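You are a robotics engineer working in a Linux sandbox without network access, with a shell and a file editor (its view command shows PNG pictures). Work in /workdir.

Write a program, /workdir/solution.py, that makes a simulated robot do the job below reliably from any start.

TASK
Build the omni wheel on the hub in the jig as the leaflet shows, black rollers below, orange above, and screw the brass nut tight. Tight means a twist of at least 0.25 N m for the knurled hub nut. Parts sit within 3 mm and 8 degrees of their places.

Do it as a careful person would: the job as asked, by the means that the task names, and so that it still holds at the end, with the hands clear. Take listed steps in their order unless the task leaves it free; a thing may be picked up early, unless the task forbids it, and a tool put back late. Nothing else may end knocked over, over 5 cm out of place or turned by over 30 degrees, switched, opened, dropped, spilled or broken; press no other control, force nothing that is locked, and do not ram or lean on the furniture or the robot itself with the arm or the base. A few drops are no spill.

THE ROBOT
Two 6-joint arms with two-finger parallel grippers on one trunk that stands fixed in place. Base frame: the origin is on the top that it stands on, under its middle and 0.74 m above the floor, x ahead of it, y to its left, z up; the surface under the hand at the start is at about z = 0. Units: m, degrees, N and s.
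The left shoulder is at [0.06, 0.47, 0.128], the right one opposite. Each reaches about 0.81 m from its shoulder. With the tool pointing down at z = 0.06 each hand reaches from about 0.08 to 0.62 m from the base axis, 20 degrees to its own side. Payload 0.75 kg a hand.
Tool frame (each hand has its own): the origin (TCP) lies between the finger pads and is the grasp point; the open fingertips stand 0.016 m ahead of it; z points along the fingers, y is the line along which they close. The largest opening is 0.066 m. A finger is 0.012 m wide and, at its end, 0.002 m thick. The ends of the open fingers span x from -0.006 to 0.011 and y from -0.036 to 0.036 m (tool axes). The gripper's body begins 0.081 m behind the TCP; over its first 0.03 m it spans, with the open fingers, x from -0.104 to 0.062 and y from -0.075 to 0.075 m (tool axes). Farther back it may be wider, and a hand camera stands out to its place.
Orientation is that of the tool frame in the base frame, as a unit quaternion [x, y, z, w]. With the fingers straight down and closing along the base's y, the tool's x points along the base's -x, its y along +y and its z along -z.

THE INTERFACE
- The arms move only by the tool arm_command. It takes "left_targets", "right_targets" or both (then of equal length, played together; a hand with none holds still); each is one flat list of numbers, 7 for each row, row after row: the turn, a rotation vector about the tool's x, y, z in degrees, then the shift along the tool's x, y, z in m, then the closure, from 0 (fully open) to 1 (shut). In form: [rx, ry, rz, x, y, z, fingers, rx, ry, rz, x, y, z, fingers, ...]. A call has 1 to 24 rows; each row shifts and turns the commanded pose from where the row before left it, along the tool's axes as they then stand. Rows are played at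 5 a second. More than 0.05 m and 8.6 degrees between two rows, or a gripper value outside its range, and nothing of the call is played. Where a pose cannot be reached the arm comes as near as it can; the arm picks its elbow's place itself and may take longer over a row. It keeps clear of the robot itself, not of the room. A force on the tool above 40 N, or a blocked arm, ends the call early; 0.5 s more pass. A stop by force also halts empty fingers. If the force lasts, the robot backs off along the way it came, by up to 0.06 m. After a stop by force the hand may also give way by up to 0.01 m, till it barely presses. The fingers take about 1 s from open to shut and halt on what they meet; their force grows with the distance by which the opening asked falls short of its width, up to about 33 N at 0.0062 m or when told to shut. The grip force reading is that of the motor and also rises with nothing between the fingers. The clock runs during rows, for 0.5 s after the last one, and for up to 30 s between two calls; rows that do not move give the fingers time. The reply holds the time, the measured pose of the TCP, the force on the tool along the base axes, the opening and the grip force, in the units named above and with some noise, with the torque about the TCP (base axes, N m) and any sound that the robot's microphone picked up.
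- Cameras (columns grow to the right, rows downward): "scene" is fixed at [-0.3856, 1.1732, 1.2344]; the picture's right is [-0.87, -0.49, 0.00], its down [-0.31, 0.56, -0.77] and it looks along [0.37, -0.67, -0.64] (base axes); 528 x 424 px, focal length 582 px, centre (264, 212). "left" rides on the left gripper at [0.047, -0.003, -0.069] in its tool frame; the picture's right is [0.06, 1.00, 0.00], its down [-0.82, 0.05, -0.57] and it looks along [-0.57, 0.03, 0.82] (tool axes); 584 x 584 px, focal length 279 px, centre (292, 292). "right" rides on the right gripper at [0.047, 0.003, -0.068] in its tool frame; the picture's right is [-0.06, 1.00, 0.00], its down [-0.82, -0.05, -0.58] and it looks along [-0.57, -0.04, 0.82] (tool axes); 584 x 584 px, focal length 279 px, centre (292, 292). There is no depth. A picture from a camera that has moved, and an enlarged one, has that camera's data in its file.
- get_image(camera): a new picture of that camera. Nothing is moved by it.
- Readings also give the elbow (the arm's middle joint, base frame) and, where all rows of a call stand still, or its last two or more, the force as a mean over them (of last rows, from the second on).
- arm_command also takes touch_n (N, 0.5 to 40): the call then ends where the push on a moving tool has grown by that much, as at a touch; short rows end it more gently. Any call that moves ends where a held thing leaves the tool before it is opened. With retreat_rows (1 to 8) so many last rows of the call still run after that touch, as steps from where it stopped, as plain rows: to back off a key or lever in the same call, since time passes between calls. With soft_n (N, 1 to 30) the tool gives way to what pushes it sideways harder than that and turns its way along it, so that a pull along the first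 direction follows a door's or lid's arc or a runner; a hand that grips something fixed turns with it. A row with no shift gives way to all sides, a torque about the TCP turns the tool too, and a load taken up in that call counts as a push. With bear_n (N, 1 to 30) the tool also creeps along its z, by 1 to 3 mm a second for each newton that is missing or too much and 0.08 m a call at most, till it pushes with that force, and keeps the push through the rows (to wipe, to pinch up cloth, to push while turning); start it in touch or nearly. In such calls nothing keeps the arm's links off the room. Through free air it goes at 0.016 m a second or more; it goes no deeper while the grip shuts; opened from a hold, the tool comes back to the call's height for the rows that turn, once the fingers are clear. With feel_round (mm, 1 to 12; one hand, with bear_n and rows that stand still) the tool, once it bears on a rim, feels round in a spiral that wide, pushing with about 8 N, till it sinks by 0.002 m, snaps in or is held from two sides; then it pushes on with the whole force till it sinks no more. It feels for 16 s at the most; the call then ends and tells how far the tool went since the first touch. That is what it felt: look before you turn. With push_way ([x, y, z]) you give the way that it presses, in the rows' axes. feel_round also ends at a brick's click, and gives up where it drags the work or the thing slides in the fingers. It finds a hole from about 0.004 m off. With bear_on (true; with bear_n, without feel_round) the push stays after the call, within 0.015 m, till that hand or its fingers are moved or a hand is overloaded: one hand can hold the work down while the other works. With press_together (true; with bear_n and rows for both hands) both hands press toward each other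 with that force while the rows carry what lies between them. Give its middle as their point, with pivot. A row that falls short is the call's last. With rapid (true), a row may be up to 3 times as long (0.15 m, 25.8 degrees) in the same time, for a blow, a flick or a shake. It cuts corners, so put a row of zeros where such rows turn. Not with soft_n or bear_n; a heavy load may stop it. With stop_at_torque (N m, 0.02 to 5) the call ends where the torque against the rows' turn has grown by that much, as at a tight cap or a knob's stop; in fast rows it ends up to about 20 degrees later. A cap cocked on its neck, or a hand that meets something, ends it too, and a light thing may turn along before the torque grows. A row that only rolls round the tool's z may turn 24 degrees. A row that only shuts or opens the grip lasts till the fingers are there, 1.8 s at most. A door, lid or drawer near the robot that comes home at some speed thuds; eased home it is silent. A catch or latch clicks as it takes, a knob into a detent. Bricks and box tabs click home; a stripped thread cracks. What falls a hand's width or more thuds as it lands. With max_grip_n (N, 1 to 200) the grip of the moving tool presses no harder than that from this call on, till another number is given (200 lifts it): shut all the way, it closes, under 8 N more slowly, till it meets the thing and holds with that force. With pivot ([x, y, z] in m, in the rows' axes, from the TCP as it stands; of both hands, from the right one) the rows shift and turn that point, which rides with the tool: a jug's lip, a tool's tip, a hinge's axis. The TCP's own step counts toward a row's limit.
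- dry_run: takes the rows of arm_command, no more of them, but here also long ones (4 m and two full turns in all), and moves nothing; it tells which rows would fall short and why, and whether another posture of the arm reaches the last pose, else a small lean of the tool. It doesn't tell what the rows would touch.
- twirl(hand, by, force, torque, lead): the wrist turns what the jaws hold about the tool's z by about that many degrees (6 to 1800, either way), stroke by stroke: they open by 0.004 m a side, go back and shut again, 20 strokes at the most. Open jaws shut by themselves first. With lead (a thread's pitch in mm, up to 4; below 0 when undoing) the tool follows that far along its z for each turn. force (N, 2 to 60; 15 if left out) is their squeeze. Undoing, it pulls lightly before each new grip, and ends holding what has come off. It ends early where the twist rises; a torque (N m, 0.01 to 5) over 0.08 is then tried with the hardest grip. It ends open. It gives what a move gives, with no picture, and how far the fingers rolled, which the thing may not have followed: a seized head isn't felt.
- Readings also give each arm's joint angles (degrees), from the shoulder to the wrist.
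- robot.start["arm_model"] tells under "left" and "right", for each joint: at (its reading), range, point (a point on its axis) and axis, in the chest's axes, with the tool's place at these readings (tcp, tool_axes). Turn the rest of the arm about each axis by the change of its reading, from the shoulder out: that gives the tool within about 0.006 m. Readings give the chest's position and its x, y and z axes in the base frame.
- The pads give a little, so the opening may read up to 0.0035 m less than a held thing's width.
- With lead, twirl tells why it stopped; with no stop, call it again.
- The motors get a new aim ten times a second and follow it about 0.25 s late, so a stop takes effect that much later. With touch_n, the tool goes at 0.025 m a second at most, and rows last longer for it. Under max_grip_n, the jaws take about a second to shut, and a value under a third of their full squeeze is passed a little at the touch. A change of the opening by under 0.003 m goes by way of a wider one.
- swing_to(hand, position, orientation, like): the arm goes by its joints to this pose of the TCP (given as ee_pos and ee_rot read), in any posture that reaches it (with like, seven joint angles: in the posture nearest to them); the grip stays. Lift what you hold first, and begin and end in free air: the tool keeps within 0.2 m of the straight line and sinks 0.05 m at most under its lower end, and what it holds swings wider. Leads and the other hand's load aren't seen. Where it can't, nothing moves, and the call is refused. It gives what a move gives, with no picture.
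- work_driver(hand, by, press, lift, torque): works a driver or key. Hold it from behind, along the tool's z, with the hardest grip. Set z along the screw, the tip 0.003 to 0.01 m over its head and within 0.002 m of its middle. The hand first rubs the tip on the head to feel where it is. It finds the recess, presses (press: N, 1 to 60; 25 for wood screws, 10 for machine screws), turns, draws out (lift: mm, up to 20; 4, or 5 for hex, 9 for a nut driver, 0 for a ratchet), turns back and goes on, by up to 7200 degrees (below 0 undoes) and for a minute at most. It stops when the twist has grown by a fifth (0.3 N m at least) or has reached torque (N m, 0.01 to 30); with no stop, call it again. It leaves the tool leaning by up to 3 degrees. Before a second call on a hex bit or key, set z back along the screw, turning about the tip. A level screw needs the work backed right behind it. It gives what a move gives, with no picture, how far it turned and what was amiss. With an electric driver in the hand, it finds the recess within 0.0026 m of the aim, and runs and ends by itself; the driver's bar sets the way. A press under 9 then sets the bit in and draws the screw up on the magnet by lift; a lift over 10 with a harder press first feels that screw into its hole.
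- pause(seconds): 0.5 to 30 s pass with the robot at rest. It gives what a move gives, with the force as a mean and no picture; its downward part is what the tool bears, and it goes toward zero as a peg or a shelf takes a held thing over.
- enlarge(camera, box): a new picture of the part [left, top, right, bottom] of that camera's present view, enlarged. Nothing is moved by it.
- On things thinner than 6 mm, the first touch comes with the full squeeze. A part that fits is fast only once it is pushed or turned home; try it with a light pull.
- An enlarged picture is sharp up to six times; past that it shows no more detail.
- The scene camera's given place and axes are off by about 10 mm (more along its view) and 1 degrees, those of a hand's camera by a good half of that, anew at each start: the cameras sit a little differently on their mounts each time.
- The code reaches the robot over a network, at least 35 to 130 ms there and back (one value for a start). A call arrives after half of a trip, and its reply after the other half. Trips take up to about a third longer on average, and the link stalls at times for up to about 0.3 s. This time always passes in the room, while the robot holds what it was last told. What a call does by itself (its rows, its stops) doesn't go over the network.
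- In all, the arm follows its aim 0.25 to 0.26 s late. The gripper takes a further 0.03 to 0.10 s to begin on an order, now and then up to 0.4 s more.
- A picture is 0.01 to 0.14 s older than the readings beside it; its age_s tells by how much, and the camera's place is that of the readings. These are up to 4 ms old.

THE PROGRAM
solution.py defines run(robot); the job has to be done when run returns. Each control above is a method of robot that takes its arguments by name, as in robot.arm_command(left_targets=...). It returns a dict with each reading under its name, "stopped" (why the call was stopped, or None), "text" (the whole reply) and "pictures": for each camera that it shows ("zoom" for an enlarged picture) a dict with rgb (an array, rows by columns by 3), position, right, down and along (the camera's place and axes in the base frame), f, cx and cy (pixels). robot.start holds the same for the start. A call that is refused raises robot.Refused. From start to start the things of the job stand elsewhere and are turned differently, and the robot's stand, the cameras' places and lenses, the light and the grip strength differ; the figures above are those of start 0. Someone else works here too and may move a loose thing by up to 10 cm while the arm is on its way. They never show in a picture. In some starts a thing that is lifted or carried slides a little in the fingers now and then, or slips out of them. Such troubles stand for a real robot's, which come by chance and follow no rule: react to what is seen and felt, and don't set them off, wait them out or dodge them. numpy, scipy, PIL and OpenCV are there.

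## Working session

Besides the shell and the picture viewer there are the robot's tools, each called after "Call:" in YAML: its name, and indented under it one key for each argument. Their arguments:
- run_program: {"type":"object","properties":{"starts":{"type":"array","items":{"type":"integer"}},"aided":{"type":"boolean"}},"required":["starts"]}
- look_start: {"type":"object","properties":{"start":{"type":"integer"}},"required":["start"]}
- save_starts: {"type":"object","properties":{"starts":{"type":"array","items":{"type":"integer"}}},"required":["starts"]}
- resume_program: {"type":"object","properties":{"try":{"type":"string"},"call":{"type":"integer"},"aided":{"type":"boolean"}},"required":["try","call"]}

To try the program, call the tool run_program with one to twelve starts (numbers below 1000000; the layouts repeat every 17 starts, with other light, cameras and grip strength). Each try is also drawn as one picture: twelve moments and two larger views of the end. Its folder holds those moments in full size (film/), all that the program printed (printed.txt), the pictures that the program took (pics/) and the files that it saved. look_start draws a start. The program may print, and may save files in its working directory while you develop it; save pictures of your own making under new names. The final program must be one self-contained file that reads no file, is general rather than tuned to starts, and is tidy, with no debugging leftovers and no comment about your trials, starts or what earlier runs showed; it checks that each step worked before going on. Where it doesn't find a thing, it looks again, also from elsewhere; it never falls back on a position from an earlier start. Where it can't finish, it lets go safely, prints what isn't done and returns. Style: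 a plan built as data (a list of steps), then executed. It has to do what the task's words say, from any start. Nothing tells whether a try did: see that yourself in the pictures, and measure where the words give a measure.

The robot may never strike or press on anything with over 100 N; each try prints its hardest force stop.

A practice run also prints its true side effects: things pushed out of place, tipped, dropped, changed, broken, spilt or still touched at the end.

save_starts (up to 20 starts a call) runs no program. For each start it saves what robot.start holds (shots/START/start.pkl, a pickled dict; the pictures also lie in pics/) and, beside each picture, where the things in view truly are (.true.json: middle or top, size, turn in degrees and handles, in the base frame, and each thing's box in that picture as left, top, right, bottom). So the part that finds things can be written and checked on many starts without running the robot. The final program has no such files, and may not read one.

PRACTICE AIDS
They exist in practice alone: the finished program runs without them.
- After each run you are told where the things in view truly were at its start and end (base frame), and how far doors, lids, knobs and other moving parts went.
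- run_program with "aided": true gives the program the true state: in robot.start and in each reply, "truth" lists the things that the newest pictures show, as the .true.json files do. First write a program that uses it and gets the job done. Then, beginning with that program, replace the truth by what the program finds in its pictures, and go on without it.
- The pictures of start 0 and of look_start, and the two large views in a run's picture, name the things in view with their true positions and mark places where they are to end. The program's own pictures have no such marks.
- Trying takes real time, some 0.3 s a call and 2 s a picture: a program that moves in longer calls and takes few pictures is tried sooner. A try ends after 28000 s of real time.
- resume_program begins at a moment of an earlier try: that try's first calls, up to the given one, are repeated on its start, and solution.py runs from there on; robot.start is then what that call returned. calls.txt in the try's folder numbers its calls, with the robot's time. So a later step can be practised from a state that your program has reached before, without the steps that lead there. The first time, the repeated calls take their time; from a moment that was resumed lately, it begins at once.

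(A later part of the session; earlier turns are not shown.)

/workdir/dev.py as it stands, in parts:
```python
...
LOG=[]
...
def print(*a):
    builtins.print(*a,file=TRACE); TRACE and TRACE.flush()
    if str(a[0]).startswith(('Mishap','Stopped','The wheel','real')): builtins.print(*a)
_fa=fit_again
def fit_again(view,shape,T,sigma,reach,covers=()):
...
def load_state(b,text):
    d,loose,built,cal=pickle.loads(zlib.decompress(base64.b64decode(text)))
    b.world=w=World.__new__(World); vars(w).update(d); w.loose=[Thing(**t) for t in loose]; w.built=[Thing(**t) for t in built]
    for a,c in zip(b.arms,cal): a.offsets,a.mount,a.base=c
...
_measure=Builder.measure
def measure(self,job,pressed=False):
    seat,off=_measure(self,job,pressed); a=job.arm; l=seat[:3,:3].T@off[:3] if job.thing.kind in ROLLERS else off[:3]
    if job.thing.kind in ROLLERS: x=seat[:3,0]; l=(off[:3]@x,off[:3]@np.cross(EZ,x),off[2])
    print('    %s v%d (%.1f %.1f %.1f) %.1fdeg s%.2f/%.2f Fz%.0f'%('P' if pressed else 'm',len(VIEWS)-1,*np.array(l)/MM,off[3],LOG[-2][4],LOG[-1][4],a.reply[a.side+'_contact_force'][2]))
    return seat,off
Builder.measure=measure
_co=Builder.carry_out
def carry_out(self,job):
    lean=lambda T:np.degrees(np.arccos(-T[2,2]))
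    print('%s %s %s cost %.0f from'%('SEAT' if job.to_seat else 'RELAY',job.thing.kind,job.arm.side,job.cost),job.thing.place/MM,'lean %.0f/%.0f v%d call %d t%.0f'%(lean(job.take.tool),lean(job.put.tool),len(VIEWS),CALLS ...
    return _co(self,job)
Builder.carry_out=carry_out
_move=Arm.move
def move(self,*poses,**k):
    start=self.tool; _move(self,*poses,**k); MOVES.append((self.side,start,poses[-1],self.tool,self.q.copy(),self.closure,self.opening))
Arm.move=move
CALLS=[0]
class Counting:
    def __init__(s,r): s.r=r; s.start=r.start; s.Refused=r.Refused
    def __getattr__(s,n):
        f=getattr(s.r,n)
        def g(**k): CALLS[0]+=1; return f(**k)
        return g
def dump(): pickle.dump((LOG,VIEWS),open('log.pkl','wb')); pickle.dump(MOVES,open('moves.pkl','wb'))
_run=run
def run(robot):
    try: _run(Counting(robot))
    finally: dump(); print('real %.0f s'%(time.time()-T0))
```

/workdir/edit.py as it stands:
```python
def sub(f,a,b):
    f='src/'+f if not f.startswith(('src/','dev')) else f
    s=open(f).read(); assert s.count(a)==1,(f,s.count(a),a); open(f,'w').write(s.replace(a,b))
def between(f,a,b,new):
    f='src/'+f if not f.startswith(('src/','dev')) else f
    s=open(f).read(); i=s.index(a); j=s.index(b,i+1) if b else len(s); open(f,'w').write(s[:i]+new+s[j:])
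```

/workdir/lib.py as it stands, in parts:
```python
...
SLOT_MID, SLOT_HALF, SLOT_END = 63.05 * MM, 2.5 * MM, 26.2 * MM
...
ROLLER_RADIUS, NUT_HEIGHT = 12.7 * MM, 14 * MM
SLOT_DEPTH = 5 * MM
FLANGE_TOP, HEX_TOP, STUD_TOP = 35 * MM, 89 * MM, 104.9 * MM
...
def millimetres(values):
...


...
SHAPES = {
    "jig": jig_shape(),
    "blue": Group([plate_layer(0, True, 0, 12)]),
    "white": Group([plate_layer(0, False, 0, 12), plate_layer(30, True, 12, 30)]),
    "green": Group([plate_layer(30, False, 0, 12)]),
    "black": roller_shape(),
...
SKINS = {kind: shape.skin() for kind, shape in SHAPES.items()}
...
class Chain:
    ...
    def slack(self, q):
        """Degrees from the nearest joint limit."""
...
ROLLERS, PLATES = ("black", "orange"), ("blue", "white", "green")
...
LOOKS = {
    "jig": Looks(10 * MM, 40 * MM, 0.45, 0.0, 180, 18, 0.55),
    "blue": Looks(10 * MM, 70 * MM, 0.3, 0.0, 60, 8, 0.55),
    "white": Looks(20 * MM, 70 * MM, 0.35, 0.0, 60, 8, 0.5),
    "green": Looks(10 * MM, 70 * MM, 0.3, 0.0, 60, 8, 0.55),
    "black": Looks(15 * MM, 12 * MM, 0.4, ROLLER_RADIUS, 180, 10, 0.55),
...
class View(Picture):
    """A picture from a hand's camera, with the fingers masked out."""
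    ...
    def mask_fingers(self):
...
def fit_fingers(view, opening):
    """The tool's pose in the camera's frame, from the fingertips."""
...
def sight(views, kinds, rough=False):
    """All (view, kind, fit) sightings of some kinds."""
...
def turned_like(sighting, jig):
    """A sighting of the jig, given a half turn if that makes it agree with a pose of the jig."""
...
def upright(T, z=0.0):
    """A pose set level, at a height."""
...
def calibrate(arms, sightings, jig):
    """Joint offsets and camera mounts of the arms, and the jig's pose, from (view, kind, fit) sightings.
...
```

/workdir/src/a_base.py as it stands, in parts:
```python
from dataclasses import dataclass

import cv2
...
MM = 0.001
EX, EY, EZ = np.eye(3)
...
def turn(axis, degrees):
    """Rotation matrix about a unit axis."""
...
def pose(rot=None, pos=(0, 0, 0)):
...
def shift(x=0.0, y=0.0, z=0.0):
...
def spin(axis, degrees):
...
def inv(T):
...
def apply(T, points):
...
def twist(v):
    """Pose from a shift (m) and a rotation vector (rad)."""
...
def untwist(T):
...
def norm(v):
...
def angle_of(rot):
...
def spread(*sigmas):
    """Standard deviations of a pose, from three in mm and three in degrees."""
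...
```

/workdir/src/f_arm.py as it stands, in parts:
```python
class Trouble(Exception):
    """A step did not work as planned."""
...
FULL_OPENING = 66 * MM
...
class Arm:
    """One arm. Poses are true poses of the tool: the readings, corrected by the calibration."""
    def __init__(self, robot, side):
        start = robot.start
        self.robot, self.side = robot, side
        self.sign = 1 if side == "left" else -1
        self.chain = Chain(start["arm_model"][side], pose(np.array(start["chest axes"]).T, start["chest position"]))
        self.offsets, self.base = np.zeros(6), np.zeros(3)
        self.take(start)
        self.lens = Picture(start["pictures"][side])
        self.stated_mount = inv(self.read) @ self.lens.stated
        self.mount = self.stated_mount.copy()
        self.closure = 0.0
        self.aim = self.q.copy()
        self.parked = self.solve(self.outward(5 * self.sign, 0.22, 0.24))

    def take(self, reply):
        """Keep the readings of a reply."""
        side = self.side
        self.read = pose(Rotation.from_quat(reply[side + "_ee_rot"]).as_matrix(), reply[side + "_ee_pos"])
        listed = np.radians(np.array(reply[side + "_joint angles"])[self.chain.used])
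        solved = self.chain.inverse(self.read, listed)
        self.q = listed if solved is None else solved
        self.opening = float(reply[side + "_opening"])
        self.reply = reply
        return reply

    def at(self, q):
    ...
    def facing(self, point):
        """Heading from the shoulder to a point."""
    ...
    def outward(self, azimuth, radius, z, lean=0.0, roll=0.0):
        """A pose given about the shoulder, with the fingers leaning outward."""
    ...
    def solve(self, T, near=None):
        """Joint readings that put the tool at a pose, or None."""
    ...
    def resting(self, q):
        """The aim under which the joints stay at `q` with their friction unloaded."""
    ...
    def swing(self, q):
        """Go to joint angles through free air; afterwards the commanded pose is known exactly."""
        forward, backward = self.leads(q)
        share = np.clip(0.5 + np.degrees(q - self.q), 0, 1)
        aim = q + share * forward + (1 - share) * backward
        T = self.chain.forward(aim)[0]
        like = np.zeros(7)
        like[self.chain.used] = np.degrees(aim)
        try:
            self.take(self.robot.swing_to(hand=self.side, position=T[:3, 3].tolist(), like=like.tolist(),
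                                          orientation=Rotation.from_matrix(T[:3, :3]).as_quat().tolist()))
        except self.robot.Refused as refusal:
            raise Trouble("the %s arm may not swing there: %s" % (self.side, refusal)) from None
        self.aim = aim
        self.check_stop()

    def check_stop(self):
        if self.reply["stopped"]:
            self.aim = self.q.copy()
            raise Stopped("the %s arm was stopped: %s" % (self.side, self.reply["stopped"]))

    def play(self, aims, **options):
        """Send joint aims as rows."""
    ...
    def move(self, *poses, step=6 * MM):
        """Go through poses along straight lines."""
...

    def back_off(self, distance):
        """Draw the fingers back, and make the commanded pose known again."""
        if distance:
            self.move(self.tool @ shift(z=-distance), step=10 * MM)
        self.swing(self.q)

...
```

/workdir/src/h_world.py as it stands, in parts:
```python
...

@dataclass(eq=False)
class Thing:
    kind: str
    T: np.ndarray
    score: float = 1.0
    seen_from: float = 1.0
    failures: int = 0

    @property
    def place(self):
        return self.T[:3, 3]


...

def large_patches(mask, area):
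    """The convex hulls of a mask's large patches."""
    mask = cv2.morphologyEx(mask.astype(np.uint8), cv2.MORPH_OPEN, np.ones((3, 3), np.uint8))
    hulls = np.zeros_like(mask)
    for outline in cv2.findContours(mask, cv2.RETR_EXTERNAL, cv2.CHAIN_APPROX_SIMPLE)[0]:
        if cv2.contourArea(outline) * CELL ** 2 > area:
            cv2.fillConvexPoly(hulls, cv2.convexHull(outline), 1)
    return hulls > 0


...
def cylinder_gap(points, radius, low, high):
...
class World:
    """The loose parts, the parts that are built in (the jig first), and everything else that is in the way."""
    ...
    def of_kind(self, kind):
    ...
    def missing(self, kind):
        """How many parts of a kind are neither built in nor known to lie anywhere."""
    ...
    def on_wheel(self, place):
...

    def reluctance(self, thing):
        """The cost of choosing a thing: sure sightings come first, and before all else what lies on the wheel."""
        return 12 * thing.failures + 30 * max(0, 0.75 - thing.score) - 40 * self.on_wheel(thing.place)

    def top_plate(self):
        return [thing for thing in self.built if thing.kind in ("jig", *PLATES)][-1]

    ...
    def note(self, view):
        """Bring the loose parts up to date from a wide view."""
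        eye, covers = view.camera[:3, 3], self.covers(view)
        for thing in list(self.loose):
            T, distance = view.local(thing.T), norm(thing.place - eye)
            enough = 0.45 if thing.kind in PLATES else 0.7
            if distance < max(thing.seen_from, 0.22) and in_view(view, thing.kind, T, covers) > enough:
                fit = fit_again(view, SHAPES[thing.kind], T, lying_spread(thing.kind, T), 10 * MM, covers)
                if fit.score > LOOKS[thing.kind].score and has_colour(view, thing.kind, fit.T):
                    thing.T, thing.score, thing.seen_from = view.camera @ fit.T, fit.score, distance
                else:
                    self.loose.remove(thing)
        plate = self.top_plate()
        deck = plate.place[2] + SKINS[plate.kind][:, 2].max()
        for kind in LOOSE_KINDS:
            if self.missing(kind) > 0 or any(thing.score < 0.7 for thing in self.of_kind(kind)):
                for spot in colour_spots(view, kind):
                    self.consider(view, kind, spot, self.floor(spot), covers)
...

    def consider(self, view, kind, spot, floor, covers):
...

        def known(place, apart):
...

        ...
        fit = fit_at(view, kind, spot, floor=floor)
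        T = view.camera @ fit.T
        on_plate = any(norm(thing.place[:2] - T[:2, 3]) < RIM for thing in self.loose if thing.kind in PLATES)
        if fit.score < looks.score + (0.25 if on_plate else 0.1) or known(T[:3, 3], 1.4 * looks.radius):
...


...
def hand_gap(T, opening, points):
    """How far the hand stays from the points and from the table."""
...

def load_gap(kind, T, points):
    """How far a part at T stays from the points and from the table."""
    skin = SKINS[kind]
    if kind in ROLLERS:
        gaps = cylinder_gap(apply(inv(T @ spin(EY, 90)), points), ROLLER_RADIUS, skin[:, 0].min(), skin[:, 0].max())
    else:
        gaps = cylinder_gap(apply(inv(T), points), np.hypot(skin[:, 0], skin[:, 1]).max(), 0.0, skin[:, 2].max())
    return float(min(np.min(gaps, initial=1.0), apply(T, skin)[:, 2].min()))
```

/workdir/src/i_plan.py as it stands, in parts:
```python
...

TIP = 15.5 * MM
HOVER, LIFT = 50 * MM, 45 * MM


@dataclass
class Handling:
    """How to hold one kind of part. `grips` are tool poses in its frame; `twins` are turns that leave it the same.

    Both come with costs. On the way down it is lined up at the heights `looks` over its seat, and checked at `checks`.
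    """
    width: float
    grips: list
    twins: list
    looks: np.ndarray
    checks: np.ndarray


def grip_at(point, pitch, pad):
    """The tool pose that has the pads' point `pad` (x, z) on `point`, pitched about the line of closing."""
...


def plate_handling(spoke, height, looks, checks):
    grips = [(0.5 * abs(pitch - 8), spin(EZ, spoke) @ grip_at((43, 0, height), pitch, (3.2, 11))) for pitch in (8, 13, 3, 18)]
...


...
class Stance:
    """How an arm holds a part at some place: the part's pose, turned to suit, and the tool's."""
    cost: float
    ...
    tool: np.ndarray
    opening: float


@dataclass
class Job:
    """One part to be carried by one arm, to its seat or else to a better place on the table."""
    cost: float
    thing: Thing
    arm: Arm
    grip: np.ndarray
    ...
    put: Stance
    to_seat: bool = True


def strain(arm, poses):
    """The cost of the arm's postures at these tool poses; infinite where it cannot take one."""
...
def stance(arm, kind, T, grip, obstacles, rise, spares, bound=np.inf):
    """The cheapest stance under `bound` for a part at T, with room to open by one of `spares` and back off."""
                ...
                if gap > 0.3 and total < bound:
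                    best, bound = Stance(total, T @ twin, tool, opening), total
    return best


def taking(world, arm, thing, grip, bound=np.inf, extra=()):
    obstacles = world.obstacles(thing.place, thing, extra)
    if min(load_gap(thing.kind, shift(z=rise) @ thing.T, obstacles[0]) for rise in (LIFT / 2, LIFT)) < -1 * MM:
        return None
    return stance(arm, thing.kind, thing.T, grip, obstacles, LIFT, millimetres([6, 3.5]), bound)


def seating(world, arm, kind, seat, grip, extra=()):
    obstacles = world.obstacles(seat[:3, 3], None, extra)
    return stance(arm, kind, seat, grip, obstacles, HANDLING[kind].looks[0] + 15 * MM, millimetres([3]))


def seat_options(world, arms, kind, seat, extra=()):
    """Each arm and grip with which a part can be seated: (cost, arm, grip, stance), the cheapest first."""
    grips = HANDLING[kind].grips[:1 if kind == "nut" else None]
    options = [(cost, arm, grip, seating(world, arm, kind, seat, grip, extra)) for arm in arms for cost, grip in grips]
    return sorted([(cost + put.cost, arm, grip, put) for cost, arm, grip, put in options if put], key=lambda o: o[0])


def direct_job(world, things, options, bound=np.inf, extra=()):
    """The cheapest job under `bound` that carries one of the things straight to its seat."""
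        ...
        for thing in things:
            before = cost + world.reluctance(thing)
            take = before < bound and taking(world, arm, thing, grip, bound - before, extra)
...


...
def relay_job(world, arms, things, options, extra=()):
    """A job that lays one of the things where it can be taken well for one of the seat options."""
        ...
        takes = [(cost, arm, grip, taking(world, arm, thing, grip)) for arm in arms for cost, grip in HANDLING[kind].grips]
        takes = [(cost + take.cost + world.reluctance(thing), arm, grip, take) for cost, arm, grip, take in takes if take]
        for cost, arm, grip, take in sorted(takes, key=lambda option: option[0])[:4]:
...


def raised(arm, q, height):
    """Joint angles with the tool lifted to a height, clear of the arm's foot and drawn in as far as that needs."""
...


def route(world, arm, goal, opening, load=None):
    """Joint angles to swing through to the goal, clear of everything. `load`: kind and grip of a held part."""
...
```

```bash
cd /workdir && python - <<'E'
from edit import *
# ---- arm
between('f_arm.py','        try:\n            self.take(self.robot.swing_to','    def check_stop','''        try:
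            self.take(self.robot.swing_to(hand=self.side, position=T[:3, 3].tolist(), like=like.tolist(),
                                          orientation=Rotation.from_matrix(T[:3, :3]).as_quat().tolist()))
            self.aim = aim
            self.check_stop()
        except self.robot.Refused:
            self.play([aim])
        if np.abs(self.q - q).max() > np.radians(5):
            raise Trouble("the %s arm did not get to its pose" % self.side)

''')
sub('f_arm.py','''    def back_off(self, distance):''','''    def roll(self, degrees, sink=0.0, **options):
        """Turn the hand about its fingers, clockwise as the wrist sees it, while it sinks."""
        change = self.solve(shift(z=-sink) @ self.tool, self.q) - self.q
        change[5] = self.clockwise * np.radians(degrees)
        self.play([self.aim + change], **options)

    def back_off(self, distance):''')
sub('f_arm.py',"        self.closure = 0.0\n","        self.clockwise = np.sign(self.chain.axes[5] @ self.chain.tool[:3, 2])\n        self.closure = 0.0\n")
sub('f_arm.py','''        self.opening = float(reply[side + "_opening"])
        self.reply = reply
        return reply
''','''        self.opening, self.torque = float(reply[side + "_opening"]), np.array(reply[side + "_torque"])
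        self.reply = reply
''')
# ---- world
sub('a_base.py',"from dataclasses import dataclass\n","from dataclasses import dataclass, field\n")
sub('h_world.py',"    failures: int = 0\n","    failures: list = field(default_factory=list)\n")
between('h_world.py','    def reluctance(','    def top_plate','''    def reluctance(self, thing, arm, grip):
        """The cost of a choice: sure sightings and untried grips come first, and above all what lies on the wheel."""
        failed = sum(15 if one is arm and tried is grip else 3 for one, tried in thing.failures)
        return failed + 30 * max(0, 0.75 - thing.score) - 40 * self.on_wheel(thing.place)

''')
sub('h_world.py',"thing.T, thing.score, thing.seen_from = view.camera @ fit.T, fit.score, distance","thing.T, thing.score, thing.seen_from = above_table(thing.kind, view.camera @ fit.T), fit.score, distance")
sub('h_world.py',"        T = view.camera @ fit.T\n        on_plate","        T = above_table(kind, view.camera @ fit.T)\n        on_plate")
sub('h_world.py','def large_patches(','''def above_table(kind, T):
    return shift(z=max(0.0, LOOKS[kind].rest - 1 * MM - T[2, 3])) @ T


def large_patches(''')
between('h_world.py','def load_gap(',None,'''def load_gap(kind, T, points):
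    """How far a part at T stays from the table and from the points, but for those that pass through its hole."""
    skin = SKINS[kind]
    if kind in ROLLERS:
        gaps = cylinder_gap(apply(inv(T @ spin(EY, 90)), points), ROLLER_RADIUS, skin[:, 0].min(), skin[:, 0].max())
    else:
        local = apply(inv(T), points)
        gaps = cylinder_gap(local, np.hypot(skin[:, 0], skin[:, 1]).max(), 0.0, skin[:, 2].max())
    return float(min(np.min(gaps, initial=1.0), apply(T, skin)[:, 2].min()))
'''.replace(", but for those that pass through its hole",""))
# ---- plan
between('i_plan.py','TIP = 15.5','def grip_at','''HOVER, LIFT = 50 * MM, 45 * MM


@dataclass
class Handling:
    """How to hold one kind of part. `grips` are tool poses in its frame; `twins` are turns that leave it the same.

    Both come with costs.
    """
    width: float
    grips: list
    twins: list


''')
between('i_plan.py','def plate_handling','@dataclass\nclass Stance','''def plate_handling(spoke, height):
    grips = [(0.5 * abs(pitch - 8), spin(EZ, spoke) @ grip_at((43, 0, height), pitch, (3.2, 11)))
             for pitch in (8, 13, 3, 18)]
    return Handling(15 * MM, grips, [(0, spin(EZ, 60 * k)) for k in range(6)])


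ROLLER_HANDLING = Handling(
    2 * ROLLER_RADIUS,
    [(0.4 * abs(pitch), grip_at((0, 0, 0), pitch, (3.5, 9))) for pitch in (0, 8, -8, 16, -16, 24, -24)],
    [(0.6 * abs(lean), spin(EZ, flip) @ spin(EX, lean)) for lean in (0, 6, -6, 12, -12, 18, -18) for flip in (0, 180)])

HANDLING = {
    "blue": plate_handling(30, 7.5),
    "white": plate_handling(0, 21),
    "green": plate_handling(0, 7.5),
    "black": ROLLER_HANDLING,
    "orange": ROLLER_HANDLING,
    "nut": Handling(41.4 * MM,
                    [(abs(pitch), grip_at((0, 0, 7.5), pitch, (0, 11))) for pitch in (0, 10, -10, 20, -20)],
                    [(0, spin(EZ, 20 * k)) for k in range(18)]),
}


def headroom(kind, seat):
    """The height over its seat to which a part is carried."""
    return 32 * MM if kind in ROLLERS else STUD_TOP + 24 * MM - seat[2, 3]


''')
between('i_plan.py','def taking(','def seat_options','''def taking(world, arm, thing, grip, bound=np.inf, extra=()):
    hard, soft = world.obstacles(thing.place, thing, extra)
    if norm(thing.place[:2] - world.hub[:2, 3]) < 10 * MM:
        rise = max(LIFT, headroom(thing.kind, thing.T))
    elif min(load_gap(thing.kind, shift(z=part * LIFT) @ thing.T, hard) for part in (0.5, 1)) > -1 * MM:
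        rise = LIFT
    else:
        return None
    return stance(arm, thing.kind, thing.T, grip, (hard, soft), rise, millimetres([6, 3.5]), bound)


def seating(world, arm, kind, seat, grip, extra=()):
    obstacles = world.obstacles(seat[:3, 3], None, extra)
    return stance(arm, kind, seat, grip, obstacles, headroom(kind, seat), millimetres([3]))


''')
sub('i_plan.py',"    opening: float\n","    opening: float\n    rise: float\n")
sub('i_plan.py',"Stance(total, T @ twin, tool, opening), total","Stance(total, T @ twin, tool, opening, rise), total")
sub('i_plan.py','''"""How an arm holds a part at some place: the part's pose, turned to suit, and the tool's."""''','''"""How an arm holds a part at some place: its pose, turned to suit, the tool's, and the way clear above."""''')
sub('i_plan.py',"before = cost + world.reluctance(thing)","before = cost + world.reluctance(thing, arm, grip)")
sub('i_plan.py',"takes = [(cost + take.cost + world.reluctance(thing), arm, grip, take) for cost, arm, grip, take in takes if take]","takes = [(cost + take.cost + world.reluctance(thing, arm, grip), arm, grip, take)\n                 for cost, arm, grip, take in takes if take]")
sub('i_plan.py','def raised(','''def best_job(world, arms, things, options):
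    """A job for one of the things: straight to the seat, unless a relay is much easier."""
    direct = direct_job(world, things, options)
    relay = None if direct and direct.cost < 35 else relay_job(world, arms, things, options)
    return relay if relay and (not direct or relay.cost + 10 < direct.cost) else direct


def raised(''')
E
cat > src/j_steps.py <<'E'


# ---------------------------------------------------------------- the steps

# Views of the table, about each shoulder: radius, lean of the fingers, and headings (outward is positive).
SURVEY = ((0.16, 0, (0, -85)), (0.27, 10, (-75, -10)), (0.40, 15, (-8, -38, -72)))
SURVEY_HEIGHT = 0.24
# Views of the hub: distance, lean and roll.
HUB_VIEWS = ((0.17, 12, -80), (0.17, 22, 80), (0.2, 32, 0))
# A roller's way into its pocket: shift toward its low end and height over its seat (mm), and tilt.
ROCKING = ((-1, 21, 9), (-1, 13.5, 9), (3.5, 12.5, 9), (3.5, 6, 9), (0.3, 4, 0), (0, -0.5, 0))
# Heights of a part's underside on its way down the hub.
OVER_STUD, ON_THREAD, OVER_HEX, ON_HEX = STUD_TOP + 9 * MM, STUD_TOP - 6 * MM, HEX_TOP + 6 * MM, HEX_TOP - 9 * MM
# The nut: degrees and descent of one stroke, and the twists (N m) at which it counts as snug and as tight.
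STROKE, STROKE_SINK = 300, 2.3 * MM
SNUG, TIGHT, TIGHT_ENOUGH = 0.2, 0.55, 0.38


def held_spread(kind):
    return spread(4, 0.7, 3, 0.1, 8, 2) if kind in ROLLERS else spread(4, 4, 5, 6, 6, 3)


def at_height(seat, z):
    return shift(z=z - seat[2, 3]) @ seat


class Builder:
    def __init__(self, robot):
        self.robot = robot
        self.arms = [Arm(robot, side) for side in ("left", "right")]
        self.world = None

    # ---- looking

    def view(self, arm, around=None):
        """A picture from the hand's camera, enlarged round some points if they are given."""
        if around is None:
            return View(self.robot.get_image(camera=arm.side)["pictures"][arm.side], arm)
        pixels = arm.lens.pixels(apply(inv(arm.tool @ arm.mount), around))
        half = min(np.ptp(pixels, axis=0).max() / 2, arm.lens.size.min() / 2)
        middle = np.clip((pixels.min(0) + pixels.max(0)) / 2, half, arm.lens.size - half)
        box = [int(v) for v in (*(middle - half), *(middle + half))]
        return View(self.robot.enlarge(camera=arm.side, box=box)["pictures"]["zoom"], arm)

    def look(self, arm):
        view = self.view(arm).mask_fingers()
        self.world.note(view)
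        return view

    def sight_fingers(self, arm):
        """Find the fingertips in the hand's camera, half open and open."""
        sightings = []
        for opening in (25 * MM, FULL_OPENING):
            arm.grip(opening)
            view = self.view(arm, apply(arm.tool, millimetres([(0, 55, 0), (0, -55, 0)])))
            sightings.append((view, "fingers", fit_fingers(view, min(opening, 65.8 * MM))))
        sightings.sort(key=lambda sighting: -sighting[2].score)
        arm.mount = inv(sightings[0][2].T)
        return sightings[:1] + [sighting for sighting in sightings[1:] if sighting[2].score > 0.85]

    def sweep(self, arm, places):
        """Views from those of some places, given as to `Arm.outward`, that an arm reaches."""
        views = []
        for place in places:
            q = arm.solve(arm.outward(*place))
            if arm.chain.slack(q) > 2:
                arm.swing(q)
                views.append(self.view(arm).mask_fingers())
        arm.swing(arm.parked)
        return views

    def hub_places(self, arm, hub):
        for distance, lean, roll in HUB_VIEWS:
            lean += 8 * (arm.distance(hub) > 0.53)
            out, _, up = turn(EY, lean) @ (distance * EZ)
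            yield arm.facing(hub), arm.distance(hub) - out, 0.03 + up, lean, roll

    def survey(self):
        """Look over the table with both hands, calibrate the arms on what they see, and map it."""
        for arm in self.arms:
            arm.swing(arm.parked)
        views, sightings = [], [sighting for arm in self.arms for sighting in self.sight_fingers(arm)]
        for turned in (0, 14, 7):
            for arm in self.arms:
                more = self.sweep(arm, [(arm.sign * (azimuth + turned), radius, SURVEY_HEIGHT, lean)
                                        for radius, lean, azimuths in SURVEY for azimuth in azimuths])
                views += more
                sightings += sight(more, PLATES, rough=True)
            calibrate(self.arms, sightings, np.eye(4))
            jigs = sight(views, ["jig"])
            if jigs:
                break
        else:
            raise Trouble("the jig is not to be seen")
        view, _, fit = max(jigs, key=lambda sighting: sighting[2].score)
        hub = upright(view.camera @ fit.T)
        close = [view for arm in self.arms for view in self.sweep(arm, self.hub_places(arm, hub[:3, 3]))]
        sightings += sight(close, PLATES) + [turned_like(sighting, hub) for sighting in jigs + sight(close, ["jig"])]
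        self.world = World(calibrate(self.arms, sightings, hub), views + close, self.arms)

    def look_from(self, arm, place):
        """A wide view from a place, or None if the arm cannot get there."""
        try:
            self.travel(arm, arm.outward(*place))
            arm.grip(FULL_OPENING)
        except Trouble:
            return None
        return self.look(arm)

    def over_wheel(self, arm, turned=0):
        hub = self.world.hub[:3, 3]
        return arm.facing(hub) + turned, arm.distance(hub) - 0.06, 0.2, 22

    def search(self, kind, near, turned):
        """Look over the table until all parts of a kind are found, beginning near a point."""
        places = [(arm, self.over_wheel(arm, turned / 2)) for arm in self.arms]
        places += [(arm, (arm.sign * azimuth + turned, radius + 0.03, 0.2, lean))
                   for arm in self.arms for radius, lean, azimuths in SURVEY for azimuth in azimuths]
        for arm, place in sorted(places, key=lambda item: norm((item[0].outward(*item[1])[:3, 3] - near)[:2])):
            if self.world.missing(kind) <= 0:
                return
            self.look_from(arm, place)

    # ---- moving

    def travel(self, arm, T, load=None):
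        """Bring a tool to a pose through free air, with the other arm out of the way."""
        other, = (one for one in self.arms if one is not arm)
        self.park(other)
        self.swing(arm, arm.solve(T), load)

    def park(self, arm):
        if np.abs(arm.q - arm.parked).max() > 0.1:
            self.swing(arm, arm.parked)

    def swing(self, arm, q, load=None):
        if arm.chain.slack(q) < 1:
            raise Trouble("the %s arm cannot reach the pose" % arm.side)
        for stop in route(self.world, arm, q, arm.opening, load):
            arm.swing(stop)

    def stand_clear(self):
        for arm in self.arms if self.world else ():
            self.park(arm)

    # ---- taking and putting down

    def pick(self, job):
        """Take a loose part, looking at it again from just above."""
        arm, thing = job.arm, job.thing
        for _ in range(3):
            self.travel(arm, job.take.tool @ shift(z=-HOVER))
            arm.grip(job.take.opening)
            self.look(arm)
            if thing not in self.world.loose:
                raise Trouble("the %s part is not where it was" % thing.kind)
            take = taking(self.world, arm, thing, job.grip)
            if take is None:
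                raise Trouble("the %s part cannot be taken as planned" % thing.kind)
            change, job.take = inv(job.take.tool) @ take.tool, take
            if angle_of(change) < 15 and norm(change[:3, 3]) < 15 * MM:
                break
        else:
            self.travel(arm, job.take.tool @ shift(z=-HOVER))
        arm.grip(job.take.opening)
        arm.move(job.take.tool @ shift(z=-25 * MM), job.take.tool)
        arm.grip(0.0)
        job.held = inv(job.take.part) @ arm.tool
        self.check_hold(job)
        self.world.loose.remove(thing)
        arm.move(shift(z=job.take.rise) @ arm.tool, step=10 * MM)
        self.check_hold(job)

    def holds(self, job):
        return job.arm.closure == 1 and -6 * MM < job.arm.opening - HANDLING[job.thing.kind].width < 5 * MM

    def check_hold(self, job):
        if not self.holds(job):
            raise Trouble("the %s part is not in the fingers" % job.thing.kind)

    def see_held(self, job, view):
        """Measure how the part sits in the fingers; gives its shape and pose in the picture."""
        self.check_hold(job)
        kind, mount = job.thing.kind, job.arm.mount
        fit = fit_again(view, SHAPES[kind], inv(job.held @ mount), held_spread(kind), 6 * MM)
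        if fit.score < 0.4:
            raise Trouble("the %s part is not seen in the fingers" % kind)
        job.held = inv(mount @ fit.T)
        return SHAPES[kind], fit.T

    def carry(self, job):
        self.travel(job.arm, shift(z=job.put.rise) @ job.put.part @ job.held, (job.thing.kind, job.held))

    def lay_down(self, job):
        """Put the held part on the table."""
        self.carry(job)
        self.see_held(job, self.view(job.arm).mask_fingers())
        tool = job.put.part @ job.held
        job.arm.move(shift(z=15 * MM) @ tool, shift(z=-1 * MM) @ tool)
        self.let_go(job.arm, job.put.opening)
        self.world.loose.append(Thing(job.thing.kind, job.put.part))

    def let_go(self, arm, opening):
        arm.grip(opening)
        arm.move(arm.tool @ shift(z=-20 * MM), arm.tool @ shift(z=-HOVER), step=10 * MM)

    def recover(self, job):
        """After a mishap: put a held part back where it lay, or else open the fingers, and get clear."""
        arm, thing = job.arm, job.thing
        thing.failures.append((arm, job.grip))
        if self.holds(job) and thing not in self.world.loose:
            try:
                if self.world.on_wheel(arm.tool[:3, 3]):
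                    arm.move(at_height(arm.tool, max(arm.tool[2, 3], 0.14)))
                job.put = job.take
                self.lay_down(job)
                self.world.loose[-1].failures = thing.failures
                return
            except Trouble as trouble:
                print("Mishap:", trouble)
        arm.grip(max(arm.opening + 6 * MM, job.take.opening))
        arm.back_off(HOVER if arm.tool[2, 3] < 0.12 else 0.0)
        self.look(arm)

    # ---- seating

    def wheel_shift(self, view, kind, covers, pressed=False):
        """The wheel's pose as a view shows it, against its pose in the map."""
        base = self.world.built[0] if kind in PLATES else self.world.top_plate()
        tilt = 1.5 if pressed else 0.3
        sigma = spread(2, 2, 1.5, 0.3, 0.3, 0.2) if kind in PLATES else spread(2, 2, 1.5, tilt, tilt, 1.5)
        covers = covers + self.world.covers(view, base)
        fit = fit_again(view, SHAPES[base.kind], view.local(base.T), sigma, 3 * MM, covers)
        if fit.score < 0.4:
            raise Trouble("the wheel is not seen in its place")
        return view.camera @ fit.T @ inv(base.T)

    def measure(self, job, pressed=False):
        """Picture the held part over the wheel; gives its seat as this arm sees it, and its offset from there."""
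        arm, kind = job.arm, job.thing.kind
        around = apply(arm.tool, millimetres([(-25, 0, 10), (50, 40, 25), (50, -40, 25)])) if kind in ROLLERS else None
        view = self.view(arm, around).mask_fingers()
        seat = self.wheel_shift(view, kind, [self.see_held(job, view)], pressed) @ job.put.part
        return seat, (arm.tool @ inv(job.held) - seat)[:3, 3]

    def line_up(self, job, seat, z, within):
        """Bring the held part onto the hub's axis at a height; gives its seat as last seen."""
        for _ in range(3):
            job.arm.move(at_height(seat, z) @ job.held)
            seat, offset = self.measure(job)
            if norm(offset[:2]) < within:
                break
        return seat

    def rock_in(self, job, seat):
        """Poses that take a roller into its pocket one end first, so that the pocket's wall guides the other."""
        hard = self.world.obstacles(seat[:3, 3])[0]

        def way(side):
            axis = side * seat[:3, 0]
            return [pose(turn(np.cross(EZ, axis), tilt) @ seat[:3, :3], seat[:3, 3] + (ahead * axis + up * EZ) * MM)
                    @ job.held for ahead, up, tilt in ROCKING]

        def cost(poses):
            room = min(hand_gap(T, job.arm.opening, hard) for T in poses[:2]) / MM
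            return min(strain(job.arm, poses), 50) + 3 * max(0, 3 - room) + 10 * poses[0][2, 2]

        return min(way(1), way(-1), key=cost)

    def seat_roller(self, job):
        self.carry(job)
        seat, offset = self.measure(job)
        for attempt in range(6):
            if offset[2] > 8 * MM:
                job.arm.move(*self.rock_in(job, seat), step=4 * MM)
            else:
                job.arm.move(shift(z=6 * MM) @ seat @ job.held, shift(z=-0.5 * MM) @ seat @ job.held, step=3 * MM)
            seat, offset = self.measure(job, pressed=True)
            if offset[2] < (2.5 * MM if attempt < 2 else 5.5 * MM) and norm(offset[:2]) < 3 * MM:
                return
            if offset[2] > 8 * MM or norm(offset[:2]) > 5 * MM:
                job.arm.move(shift(z=25 * MM - offset[2]) @ job.arm.tool)
                seat, offset = self.measure(job)
        raise Trouble("the roller does not go into its pocket")

    def seat_plate(self, job):
        """Thread a plate over the stud, start it on the hexagon, and take it down as far as it slides freely."""
        arm = job.arm
        self.carry(job)
        seat = self.line_up(job, self.measure(job)[0], OVER_STUD, 2 * MM)
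        for yaw in (0, 0, 1.5, -1.5, 0):
            seat = self.line_up(job, seat, OVER_HEX, 1.5 * MM)
            arm.move(at_height(seat, ON_HEX) @ spin(EZ, yaw) @ job.held)
            seat, offset = self.measure(job)
            if seat[2, 3] + offset[2] < ON_HEX + 4.5 * MM:
                break
            if seat[2, 3] + offset[2] > OVER_HEX:
                seat = self.line_up(job, seat, OVER_STUD, 1.5 * MM)
        else:
            raise Trouble("the %s plate does not go onto the hub" % job.thing.kind)
        for z in np.linspace(ON_HEX, seat[2, 3], int((ON_HEX - seat[2, 3]) / (16 * MM)) + 2)[1:]:
            goal = at_height(seat, z) @ job.held
            arm.move(goal)
            if arm.tool[2, 3] > goal[2, 3] + 7 * MM:
                return

    def wound_back(self, arm, seat, grip):
        """The nut's seat, turned so that the wrist has a whole stroke ahead of it."""
        q = arm.solve(at_height(seat, STUD_TOP) @ grip)
        return seat @ spin(EZ, STROKE / 2 + arm.clockwise * np.degrees(q[5]))

    def seat_nut(self, job):
        """Set the nut on the stud and start it on the thread."""
        job.put.part = self.wound_back(job.arm, job.put.part, job.held)
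        self.carry(job)
        seat = self.line_up(job, self.measure(job)[0], OVER_STUD - 3 * MM, 1.2 * MM)
        job.arm.move(at_height(seat, ON_THREAD) @ job.held)
        try:
            job.arm.roll(STROKE, STROKE_SINK, stop_at_torque=SNUG)
        except Stopped:
            job.arm.aim = job.arm.resting(job.arm.q)

    def judge(self, view, kind, seat):
        """Where a part lies that should be in its seat (None if it doesn't show), and whether it is in."""
        covers = [cover for cover in self.world.covers(view) if norm((cover[1] - view.local(seat))[:3, 3]) > 1 * MM
                  or cover[0] is not SHAPES[kind]]
        T = view.local(at_height(seat, ON_THREAD) if kind == "nut" else seat)
        fit = fit_again(view, SHAPES[kind], T, spread(2, 2, 2, 0.1, 0.7, 2), 3 * MM, covers)
        free = fit_again(view, SHAPES[kind], T, spread(4, 4, 8, 0.1 if kind in ROLLERS else 5, 8, 8), 8 * MM, covers)
        fit = free if free.score > fit.score + 0.03 else fit
        if fit.score < 0.5:
            return None, False
        T = inv(self.wheel_shift(view, kind, [(SHAPES[kind], fit.T)])) @ view.camera @ fit.T
        miss = apply(inv(seat) @ T, millimetres([(22, 0, 0), (-22, 0, 0), (0, 0, 0)]))
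        if kind in ROLLERS:
            return T, np.hypot(miss[:, 1], miss[:, 2]).max() < 2.6 * MM and abs(miss[2, 0]) < 3 * MM
        return T, norm(miss[2, :2]) < 3 * MM and miss[:, 2].max() < (17 * MM if kind == "nut" else 3 * MM)

    def inspect(self, arm, kind, seat):
        """Look at a part that should be in its seat. It goes on the list of the built or of the loose parts."""
        around = seat[:3, 3] + 45 * MM * np.vstack([EX, -EX, EY, -EY]) if kind in ROLLERS else None
        T, seated = self.judge(self.view(arm, around).mask_fingers(), kind, seat)
        if seated:
            self.world.built.append(Thing(kind, T if kind == "nut" else seat))
        elif T is not None:
            self.world.loose.append(Thing(kind, T, seen_from=0.15))
        return seated

    # ---- the steps of the plan

    def carry_out(self, job):
        """Do a job; tells whether it put a part into its seat."""
        kind, seat, carried = job.thing.kind, job.put.part, False
        try:
            self.pick(job)
            if not job.to_seat:
                self.lay_down(job)
                return False
            carried = True
            (self.seat_roller if kind in ROLLERS else self.seat_plate if kind in PLATES else self.seat_nut)(job)
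            self.let_go(job.arm, job.put.opening)
            return self.inspect(job.arm, kind, seat)
        except Trouble as trouble:
            print("Mishap:", trouble)
            self.recover(job)
        lost = carried and self.world.missing(kind) > 0 and self.world.on_wheel(job.arm.tool[:3, 3])
        return lost and self.inspect(job.arm, kind, seat)

    def make_room(self, kind, seat, before):
        """Move away the parts of a kind that the parts `before`, once built in, would put out of the hand's reach."""
        world = self.world
        wheel = [Thing(other, world.hub @ place) for other, place in before]

        def hemmed_in(thing):
            return norm(thing.place[:2] - world.hub[:2, 3]) < 0.2 and not any(
                taking(world, arm, thing, grip, 25 - cost, wheel)
                for arm in self.arms for cost, grip in HANDLING[kind].grips)

        for attempt in range(8):
            if attempt < 3:
                self.search(kind, world.hub[:3, 3], 12 * (attempt % 3 - 1))
            things = list(filter(hemmed_in, world.of_kind(kind)))
            options = things and seat_options(world, self.arms, kind, world.hub @ seat, wheel)
            job = options and relay_job(world, self.arms, things, options, wheel)
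            if not job:
                return
            self.carry_out(job)

    def install(self, kind, seat):
        """Get a part of a kind into its seat, by way of another place on the table if need be."""
        world, last_seen = self.world, self.world.hub[:3, 3]
        for attempt in range(10):
            if attempt or not world.of_kind(kind):
                self.search(kind, last_seen, 12 * (attempt % 3 - 1))
            options = seat_options(world, self.arms, kind, world.hub @ seat)
            job = options and best_job(world, self.arms, world.of_kind(kind), options)
            if not job:
                world.loose = [thing for thing in world.loose if thing.kind != kind]
            elif self.carry_out(job):
                return
            else:
                last_seen = job.arm.tool[:3, 3]
        raise Trouble("the %s part could not be put in" % kind)

    def check_rollers(self, kind):
        """Look at all rollers of a layer before they are covered, and put back any that is out."""
        world = self.world
        doubtful = [thing for thing in world.built if thing.kind == kind]
        for arm in sorted(self.arms, key=lambda arm: norm(arm.tool[:3, 3] - world.hub[:3, 3])):
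            view = doubtful and self.look_from(arm, self.over_wheel(arm))
            if view:
                view = self.view(arm, apply(world.top_plate().T, SKINS["white"] * 1.15)).mask_fingers()
                doubtful = [thing for thing in doubtful if not self.judge(view, kind, thing.T)[1]]
        for thing in doubtful:
            world.built.remove(thing)
        for thing in doubtful:
            self.search(kind, world.hub[:3, 3], 0)
            self.install(kind, inv(world.hub) @ thing.T)

    def see_nut(self, arm, seat):
        """The nut's seat as an arm sees it, and the nut's height over that."""
        nut, view = self.world.built[-1], self.view(arm).mask_fingers()
        fit = fit_again(view, SHAPES["nut"], view.local(nut.T), spread(2, 2, 3, 1, 1, 0.1), 4 * MM)
        seen = self.wheel_shift(view, "nut", [(SHAPES["nut"], fit.T)]) @ seat
        offset = (view.camera @ fit.T - seen)[:3, 3]
        if fit.score < 0.45 or norm(offset[:2]) > 4 * MM:
            raise Trouble("the nut is not on the stud")
        nut.T = shift(z=offset[2]) @ seat
        return seen, offset[2]

    def stroke(self, arm, low):
        """Turn the held nut on by one stroke, and tighten it if it is `low` and snug; gives the greatest twist."""
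        try:
            arm.roll(STROKE, STROKE_SINK, stop_at_torque=SNUG)
            return 0.0
        except Stopped:
            twists = [0.0]
        while low and twists[-1] < TIGHT and len(twists) < 14:
            arm.roll(1.6)
            twists.append(arm.torque[2])
        return max(twists)

    def tighten(self, seat):
        """Screw the nut down, stroke by stroke, until it sits on the wheel and resists the twist that is asked."""
        world, grip, opening = self.world, HANDLING["nut"].grips[0][1], HANDLING["nut"].width + 12 * MM
        seat, twist_reached = world.hub @ seat, 0.0
        arm = min(self.arms, key=lambda arm: norm(arm.tool[:3, 3] - seat[:3, 3]))
        seat = self.wound_back(arm, seat, grip)
        for _ in range(14):
            self.travel(arm, at_height(seat, STUD_TOP + 24 * MM) @ grip)
            arm.grip(opening)
            seen, height = self.see_nut(arm, seat)
            if twist_reached > TIGHT_ENOUGH and height < 2.5 * MM:
                print("The nut is down and took a twist of %.2f N m." % twist_reached)
                return
            tool = shift(z=max(height, 0.5 * MM)) @ seen @ grip
            try:
                arm.move(shift(z=12 * MM) @ tool, tool)
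                arm.grip(0.0)
                twist_reached = self.stroke(arm, height < 5 * MM)
            except Trouble as trouble:
                print("Mishap:", trouble)
            arm.grip(opening)
            arm.move(at_height(arm.tool, STUD_TOP + 36 * MM), step=10 * MM)
        raise Trouble("the nut did not get tight")
E
cat > src/k_plan.py <<'E'


# ---------------------------------------------------------------- the plan

def pockets(first, plate_top):
    """The six rollers' seats in a slotted plate."""
    place = shift(SLOT_MID, 0, plate_top - SLOT_DEPTH + 1.9 * MM) @ spin(EZ, 90)
    return [spin(EZ, first + 60 * k) @ place for k in range(6)]


# The layers in the leaflet's order, each with its parts' seats in the jig's frame.
LAYERS = [("blue", [shift(z=FLANGE_TOP)]),
          ("black", pockets(0, FLANGE_TOP + 12 * MM)),
          ("white", [shift(z=FLANGE_TOP + 12 * MM)]),
          ("orange", pockets(30, FLANGE_TOP + 42 * MM)),
          ("green", [shift(z=FLANGE_TOP + 42 * MM)]),
          ("nut", [shift(z=FLANGE_TOP + 54 * MM)])]


def make_plan():
    """The steps: what each is called, and the builder's method that does it, with its arguments."""
    clearing, building, wheel = [], [], []
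    for kind, seats in LAYERS:
        name = kind + (" roller" if kind in ROLLERS else " plate" if kind in PLATES else "")
        if wheel:
            before = wheel + [(kind, seat) for seat in seats[:-1]]
            clearing.append(("clear any %s from beside the hub" % name, Builder.make_room, (kind, seats[-1], before)))
        building += [("put in the %s (%d of %d)" % (name, k + 1, len(seats)), Builder.install, (kind, seat))
                     for k, seat in enumerate(seats)]
        if kind in ROLLERS:
            building.append(("check the %ss" % name, Builder.check_rollers, (kind,)))
        wheel += [(kind, seat) for seat in seats]
    return [("look over the table", Builder.survey, ()), *clearing, *building,
            ("screw the nut tight", Builder.tighten, (wheel[-1][1],))]


def run(robot):
    builder, plan = Builder(robot), make_plan()
    try:
        while plan:
            _, method, arguments = plan[0]
            method(builder, *arguments)
            plan.pop(0)
        print("The wheel is built and the nut is tight.")
    except (Trouble, robot.Refused) as trouble:
        print("Stopped, because %s. Not done: %s." % (trouble, "; ".join(step[0] for step in plan)))
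    try:
        builder.stand_clear()
    except (Trouble, robot.Refused) as trouble:
        print("The arms are not parked, because %s." % trouble)
E
python - <<'E'
from edit import *
sub('i_plan.py',"    to_seat: bool = True\n","    to_seat: bool = True\n    held: np.ndarray = None\n")
sub('i_plan.py','''"""One part to be carried by one arm, to its seat or else to a better place on the table."""''','''"""One part to be carried by one arm, to its seat or else to a better place on the table.

    `grip` is the tool's pose in the part's frame as planned, `held` as measured.
    """''')
between('dev.py','def measure(self','_co=Builder','''def measure(self,job,pressed=False):
    seat,off=_measure(self,job,pressed); a=job.arm; l=off
    if job.thing.kind in ROLLERS: x=seat[:3,0]; l=(off@x,off@np.cross(EZ,x),off[2])
    print('    %s v%d (%.1f %.1f %.1f) %.1fdeg s%.2f/%.2f Fz%.0f'%('P' if pressed else 'm',len(VIEWS)-1,*np.array(l)/MM,angle_of(inv(seat)@a.tool@inv(job.held)),LOG[-2][4],LOG[-1][4],a.reply[a.side+'_contact_force'][2]),untwist(inv(job.grip)@job.held)*(1e3,1e3,1e3,57,57,57))
    return seat,off
Builder.measure=measure
_judge=Builder.judge
def judge(self,view,kind,seat):
    n=len(LOG); T,ok=_judge(self,view,kind,seat)
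    print('   judge v%d'%view.no,kind,None if T is None else untwist(inv(seat)@T)*(1e3,1e3,1e3,57,57,57),*['%.2f'%l[4] for l in LOG[n:]],'OK' if ok else 'NOT-IN'); return T,ok
Builder.judge=judge
_sn=Builder.see_nut
def see_nut(self,arm,seat):
    s,h=_sn(self,arm,seat); print('   nut v%d h%.1f s%.2f/%.2f'%(len(VIEWS)-1,h/MM,LOG[-2][4],LOG[-1][4])); return s,h
Builder.see_nut=see_nut
_roll=Arm.roll
def roll(self,*a,**k):
    try: _roll(self,*a,**k)
    finally: print('     roll',a[0],'q6 %.0f T %.2f'%(np.degrees(self.q[5]),self.torque[2]),self.reply[self.side+'_contact_force'],self.opening)
Arm.roll=roll
_search=Builder.search
def search(self,kind,*a):
    n=len(VIEWS); _search(self,kind,*a)
    if len(VIEWS)>n: print('  search',kind,'v%d-%d'%(n,len(VIEWS)-1),'missing',self.world.missing(kind))
Builder.search=search
''')
sub('dev.py',"        def g(**k): CALLS[0]+=1; return f(**k)\n","""        def g(**k):
            CALLS[0]+=1
            try: r=f(**k)
            except s.Refused as e: print('  REFUSED',n,e,k.get('like')); raise
            extra=[x for x in r if x not in KNOWN and not x.startswith(('left_','right_','chest')) and 'times;' not in x]
            if extra: print('  HEARD call',CALLS[0],[(x,r[x]) for x in extra])
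            return r
""")
sub('dev.py',"CALLS=[0]\n","CALLS=[0]; KNOWN={'stopped','taken','text','pictures','time_s'}\n")
sub('dev.py',"w.loose=[Thing(**t) for t in loose]","w.loose=[Thing(**{**t,'failures':[]}) for t in loose]")
sub('dev.py',"'The wheel','real')","'The ','real')")
E
: > exp.py; ./mk.sh; cat t23.py
```

```text
from offline import *
import sys
for k in map(int,sys.argv[1:]):
    A,w=pickle.load(open('tmp/world%d.pkl'%k,'rb')); arms=list(A.values()); t0=time.time(); line=[]
    for a in arms: a.parked=a.solve(a.outward(5*a.sign,0.22,0.24)); a.q=a.parked
    def do(job):
        a=job.arm; n=0
        q=a.solve(job.take.tool@shift(z=-HOVER)); n+=len(route(w,a,q,0.04)); a.q=a.solve(shift(z=LIFT)@job.take.tool); w.loose.remove(job.thing)
        rise=HANDLING[job.thing.kind].looks[0]+0.015 if job.to_seat else LIFT
        q=a.solve(shift(z=rise)@job.put.tool); n2=len(route(w,a,q,0.025,(job.thing.kind,job.grip))); a.q=a.solve(job.put.tool@shift(z=-HOVER))
        if not job.to_seat: w.loose.append(Thing(job.thing.kind,job.put.part))
        line.append('%s%s%s%.0f'%('' if job.to_seat else '*',job.thing.kind[0].upper() if job.thing.kind in PLATES else job.thing.kind[0],a.side[0].upper(),job.cost)+("'"*(n+n2-2)))
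    try:
        for i,(kind,seat) in enumerate(WHEEL):
            if i==0 or (i+1<len(WHEEL) and WHEEL[i+1][0]==kind): continue
            extra=[Thing(kk,w.hub@s) for kk,s in WHEEL[:i]]
            for th in w.of_kind(kind):
                if norm(th.place[:2]-w.hub[:2,3])<0.2 and not any(taking(w,a,th,g,25-c,extra) for a in arms for c,g in HANDLING[kind].grips):
                    job=relay_job(w,arms,[th],seat_options(w,arms,kind,w.hub@seat,extra),extra)
                    if job: do(job)
                    else: line.append('CANT CLEAR '+kind)
        line.append('|')
        for kind,seat in WHEEL:
            opts=seat_options(w,arms,kind,w.hub@seat)
            if not opts: line.append('NOSEAT '+kind); continue
            for _ in range(3):
                job=direct_job(w,w.of_kind(kind),opts,45) or relay_job(w,arms,w.of_kind(kind),opts)
                if not job: line.append('NOJOB '+kind); break
                do(job)
                if job.to_seat: break
            w.built.append(Thing(kind,w.hub@seat))
    except Trouble as e: line.append(str(e))
    print(k,'%.0fs'%(time.time()-t0),' '.join(line),flush=True)
```

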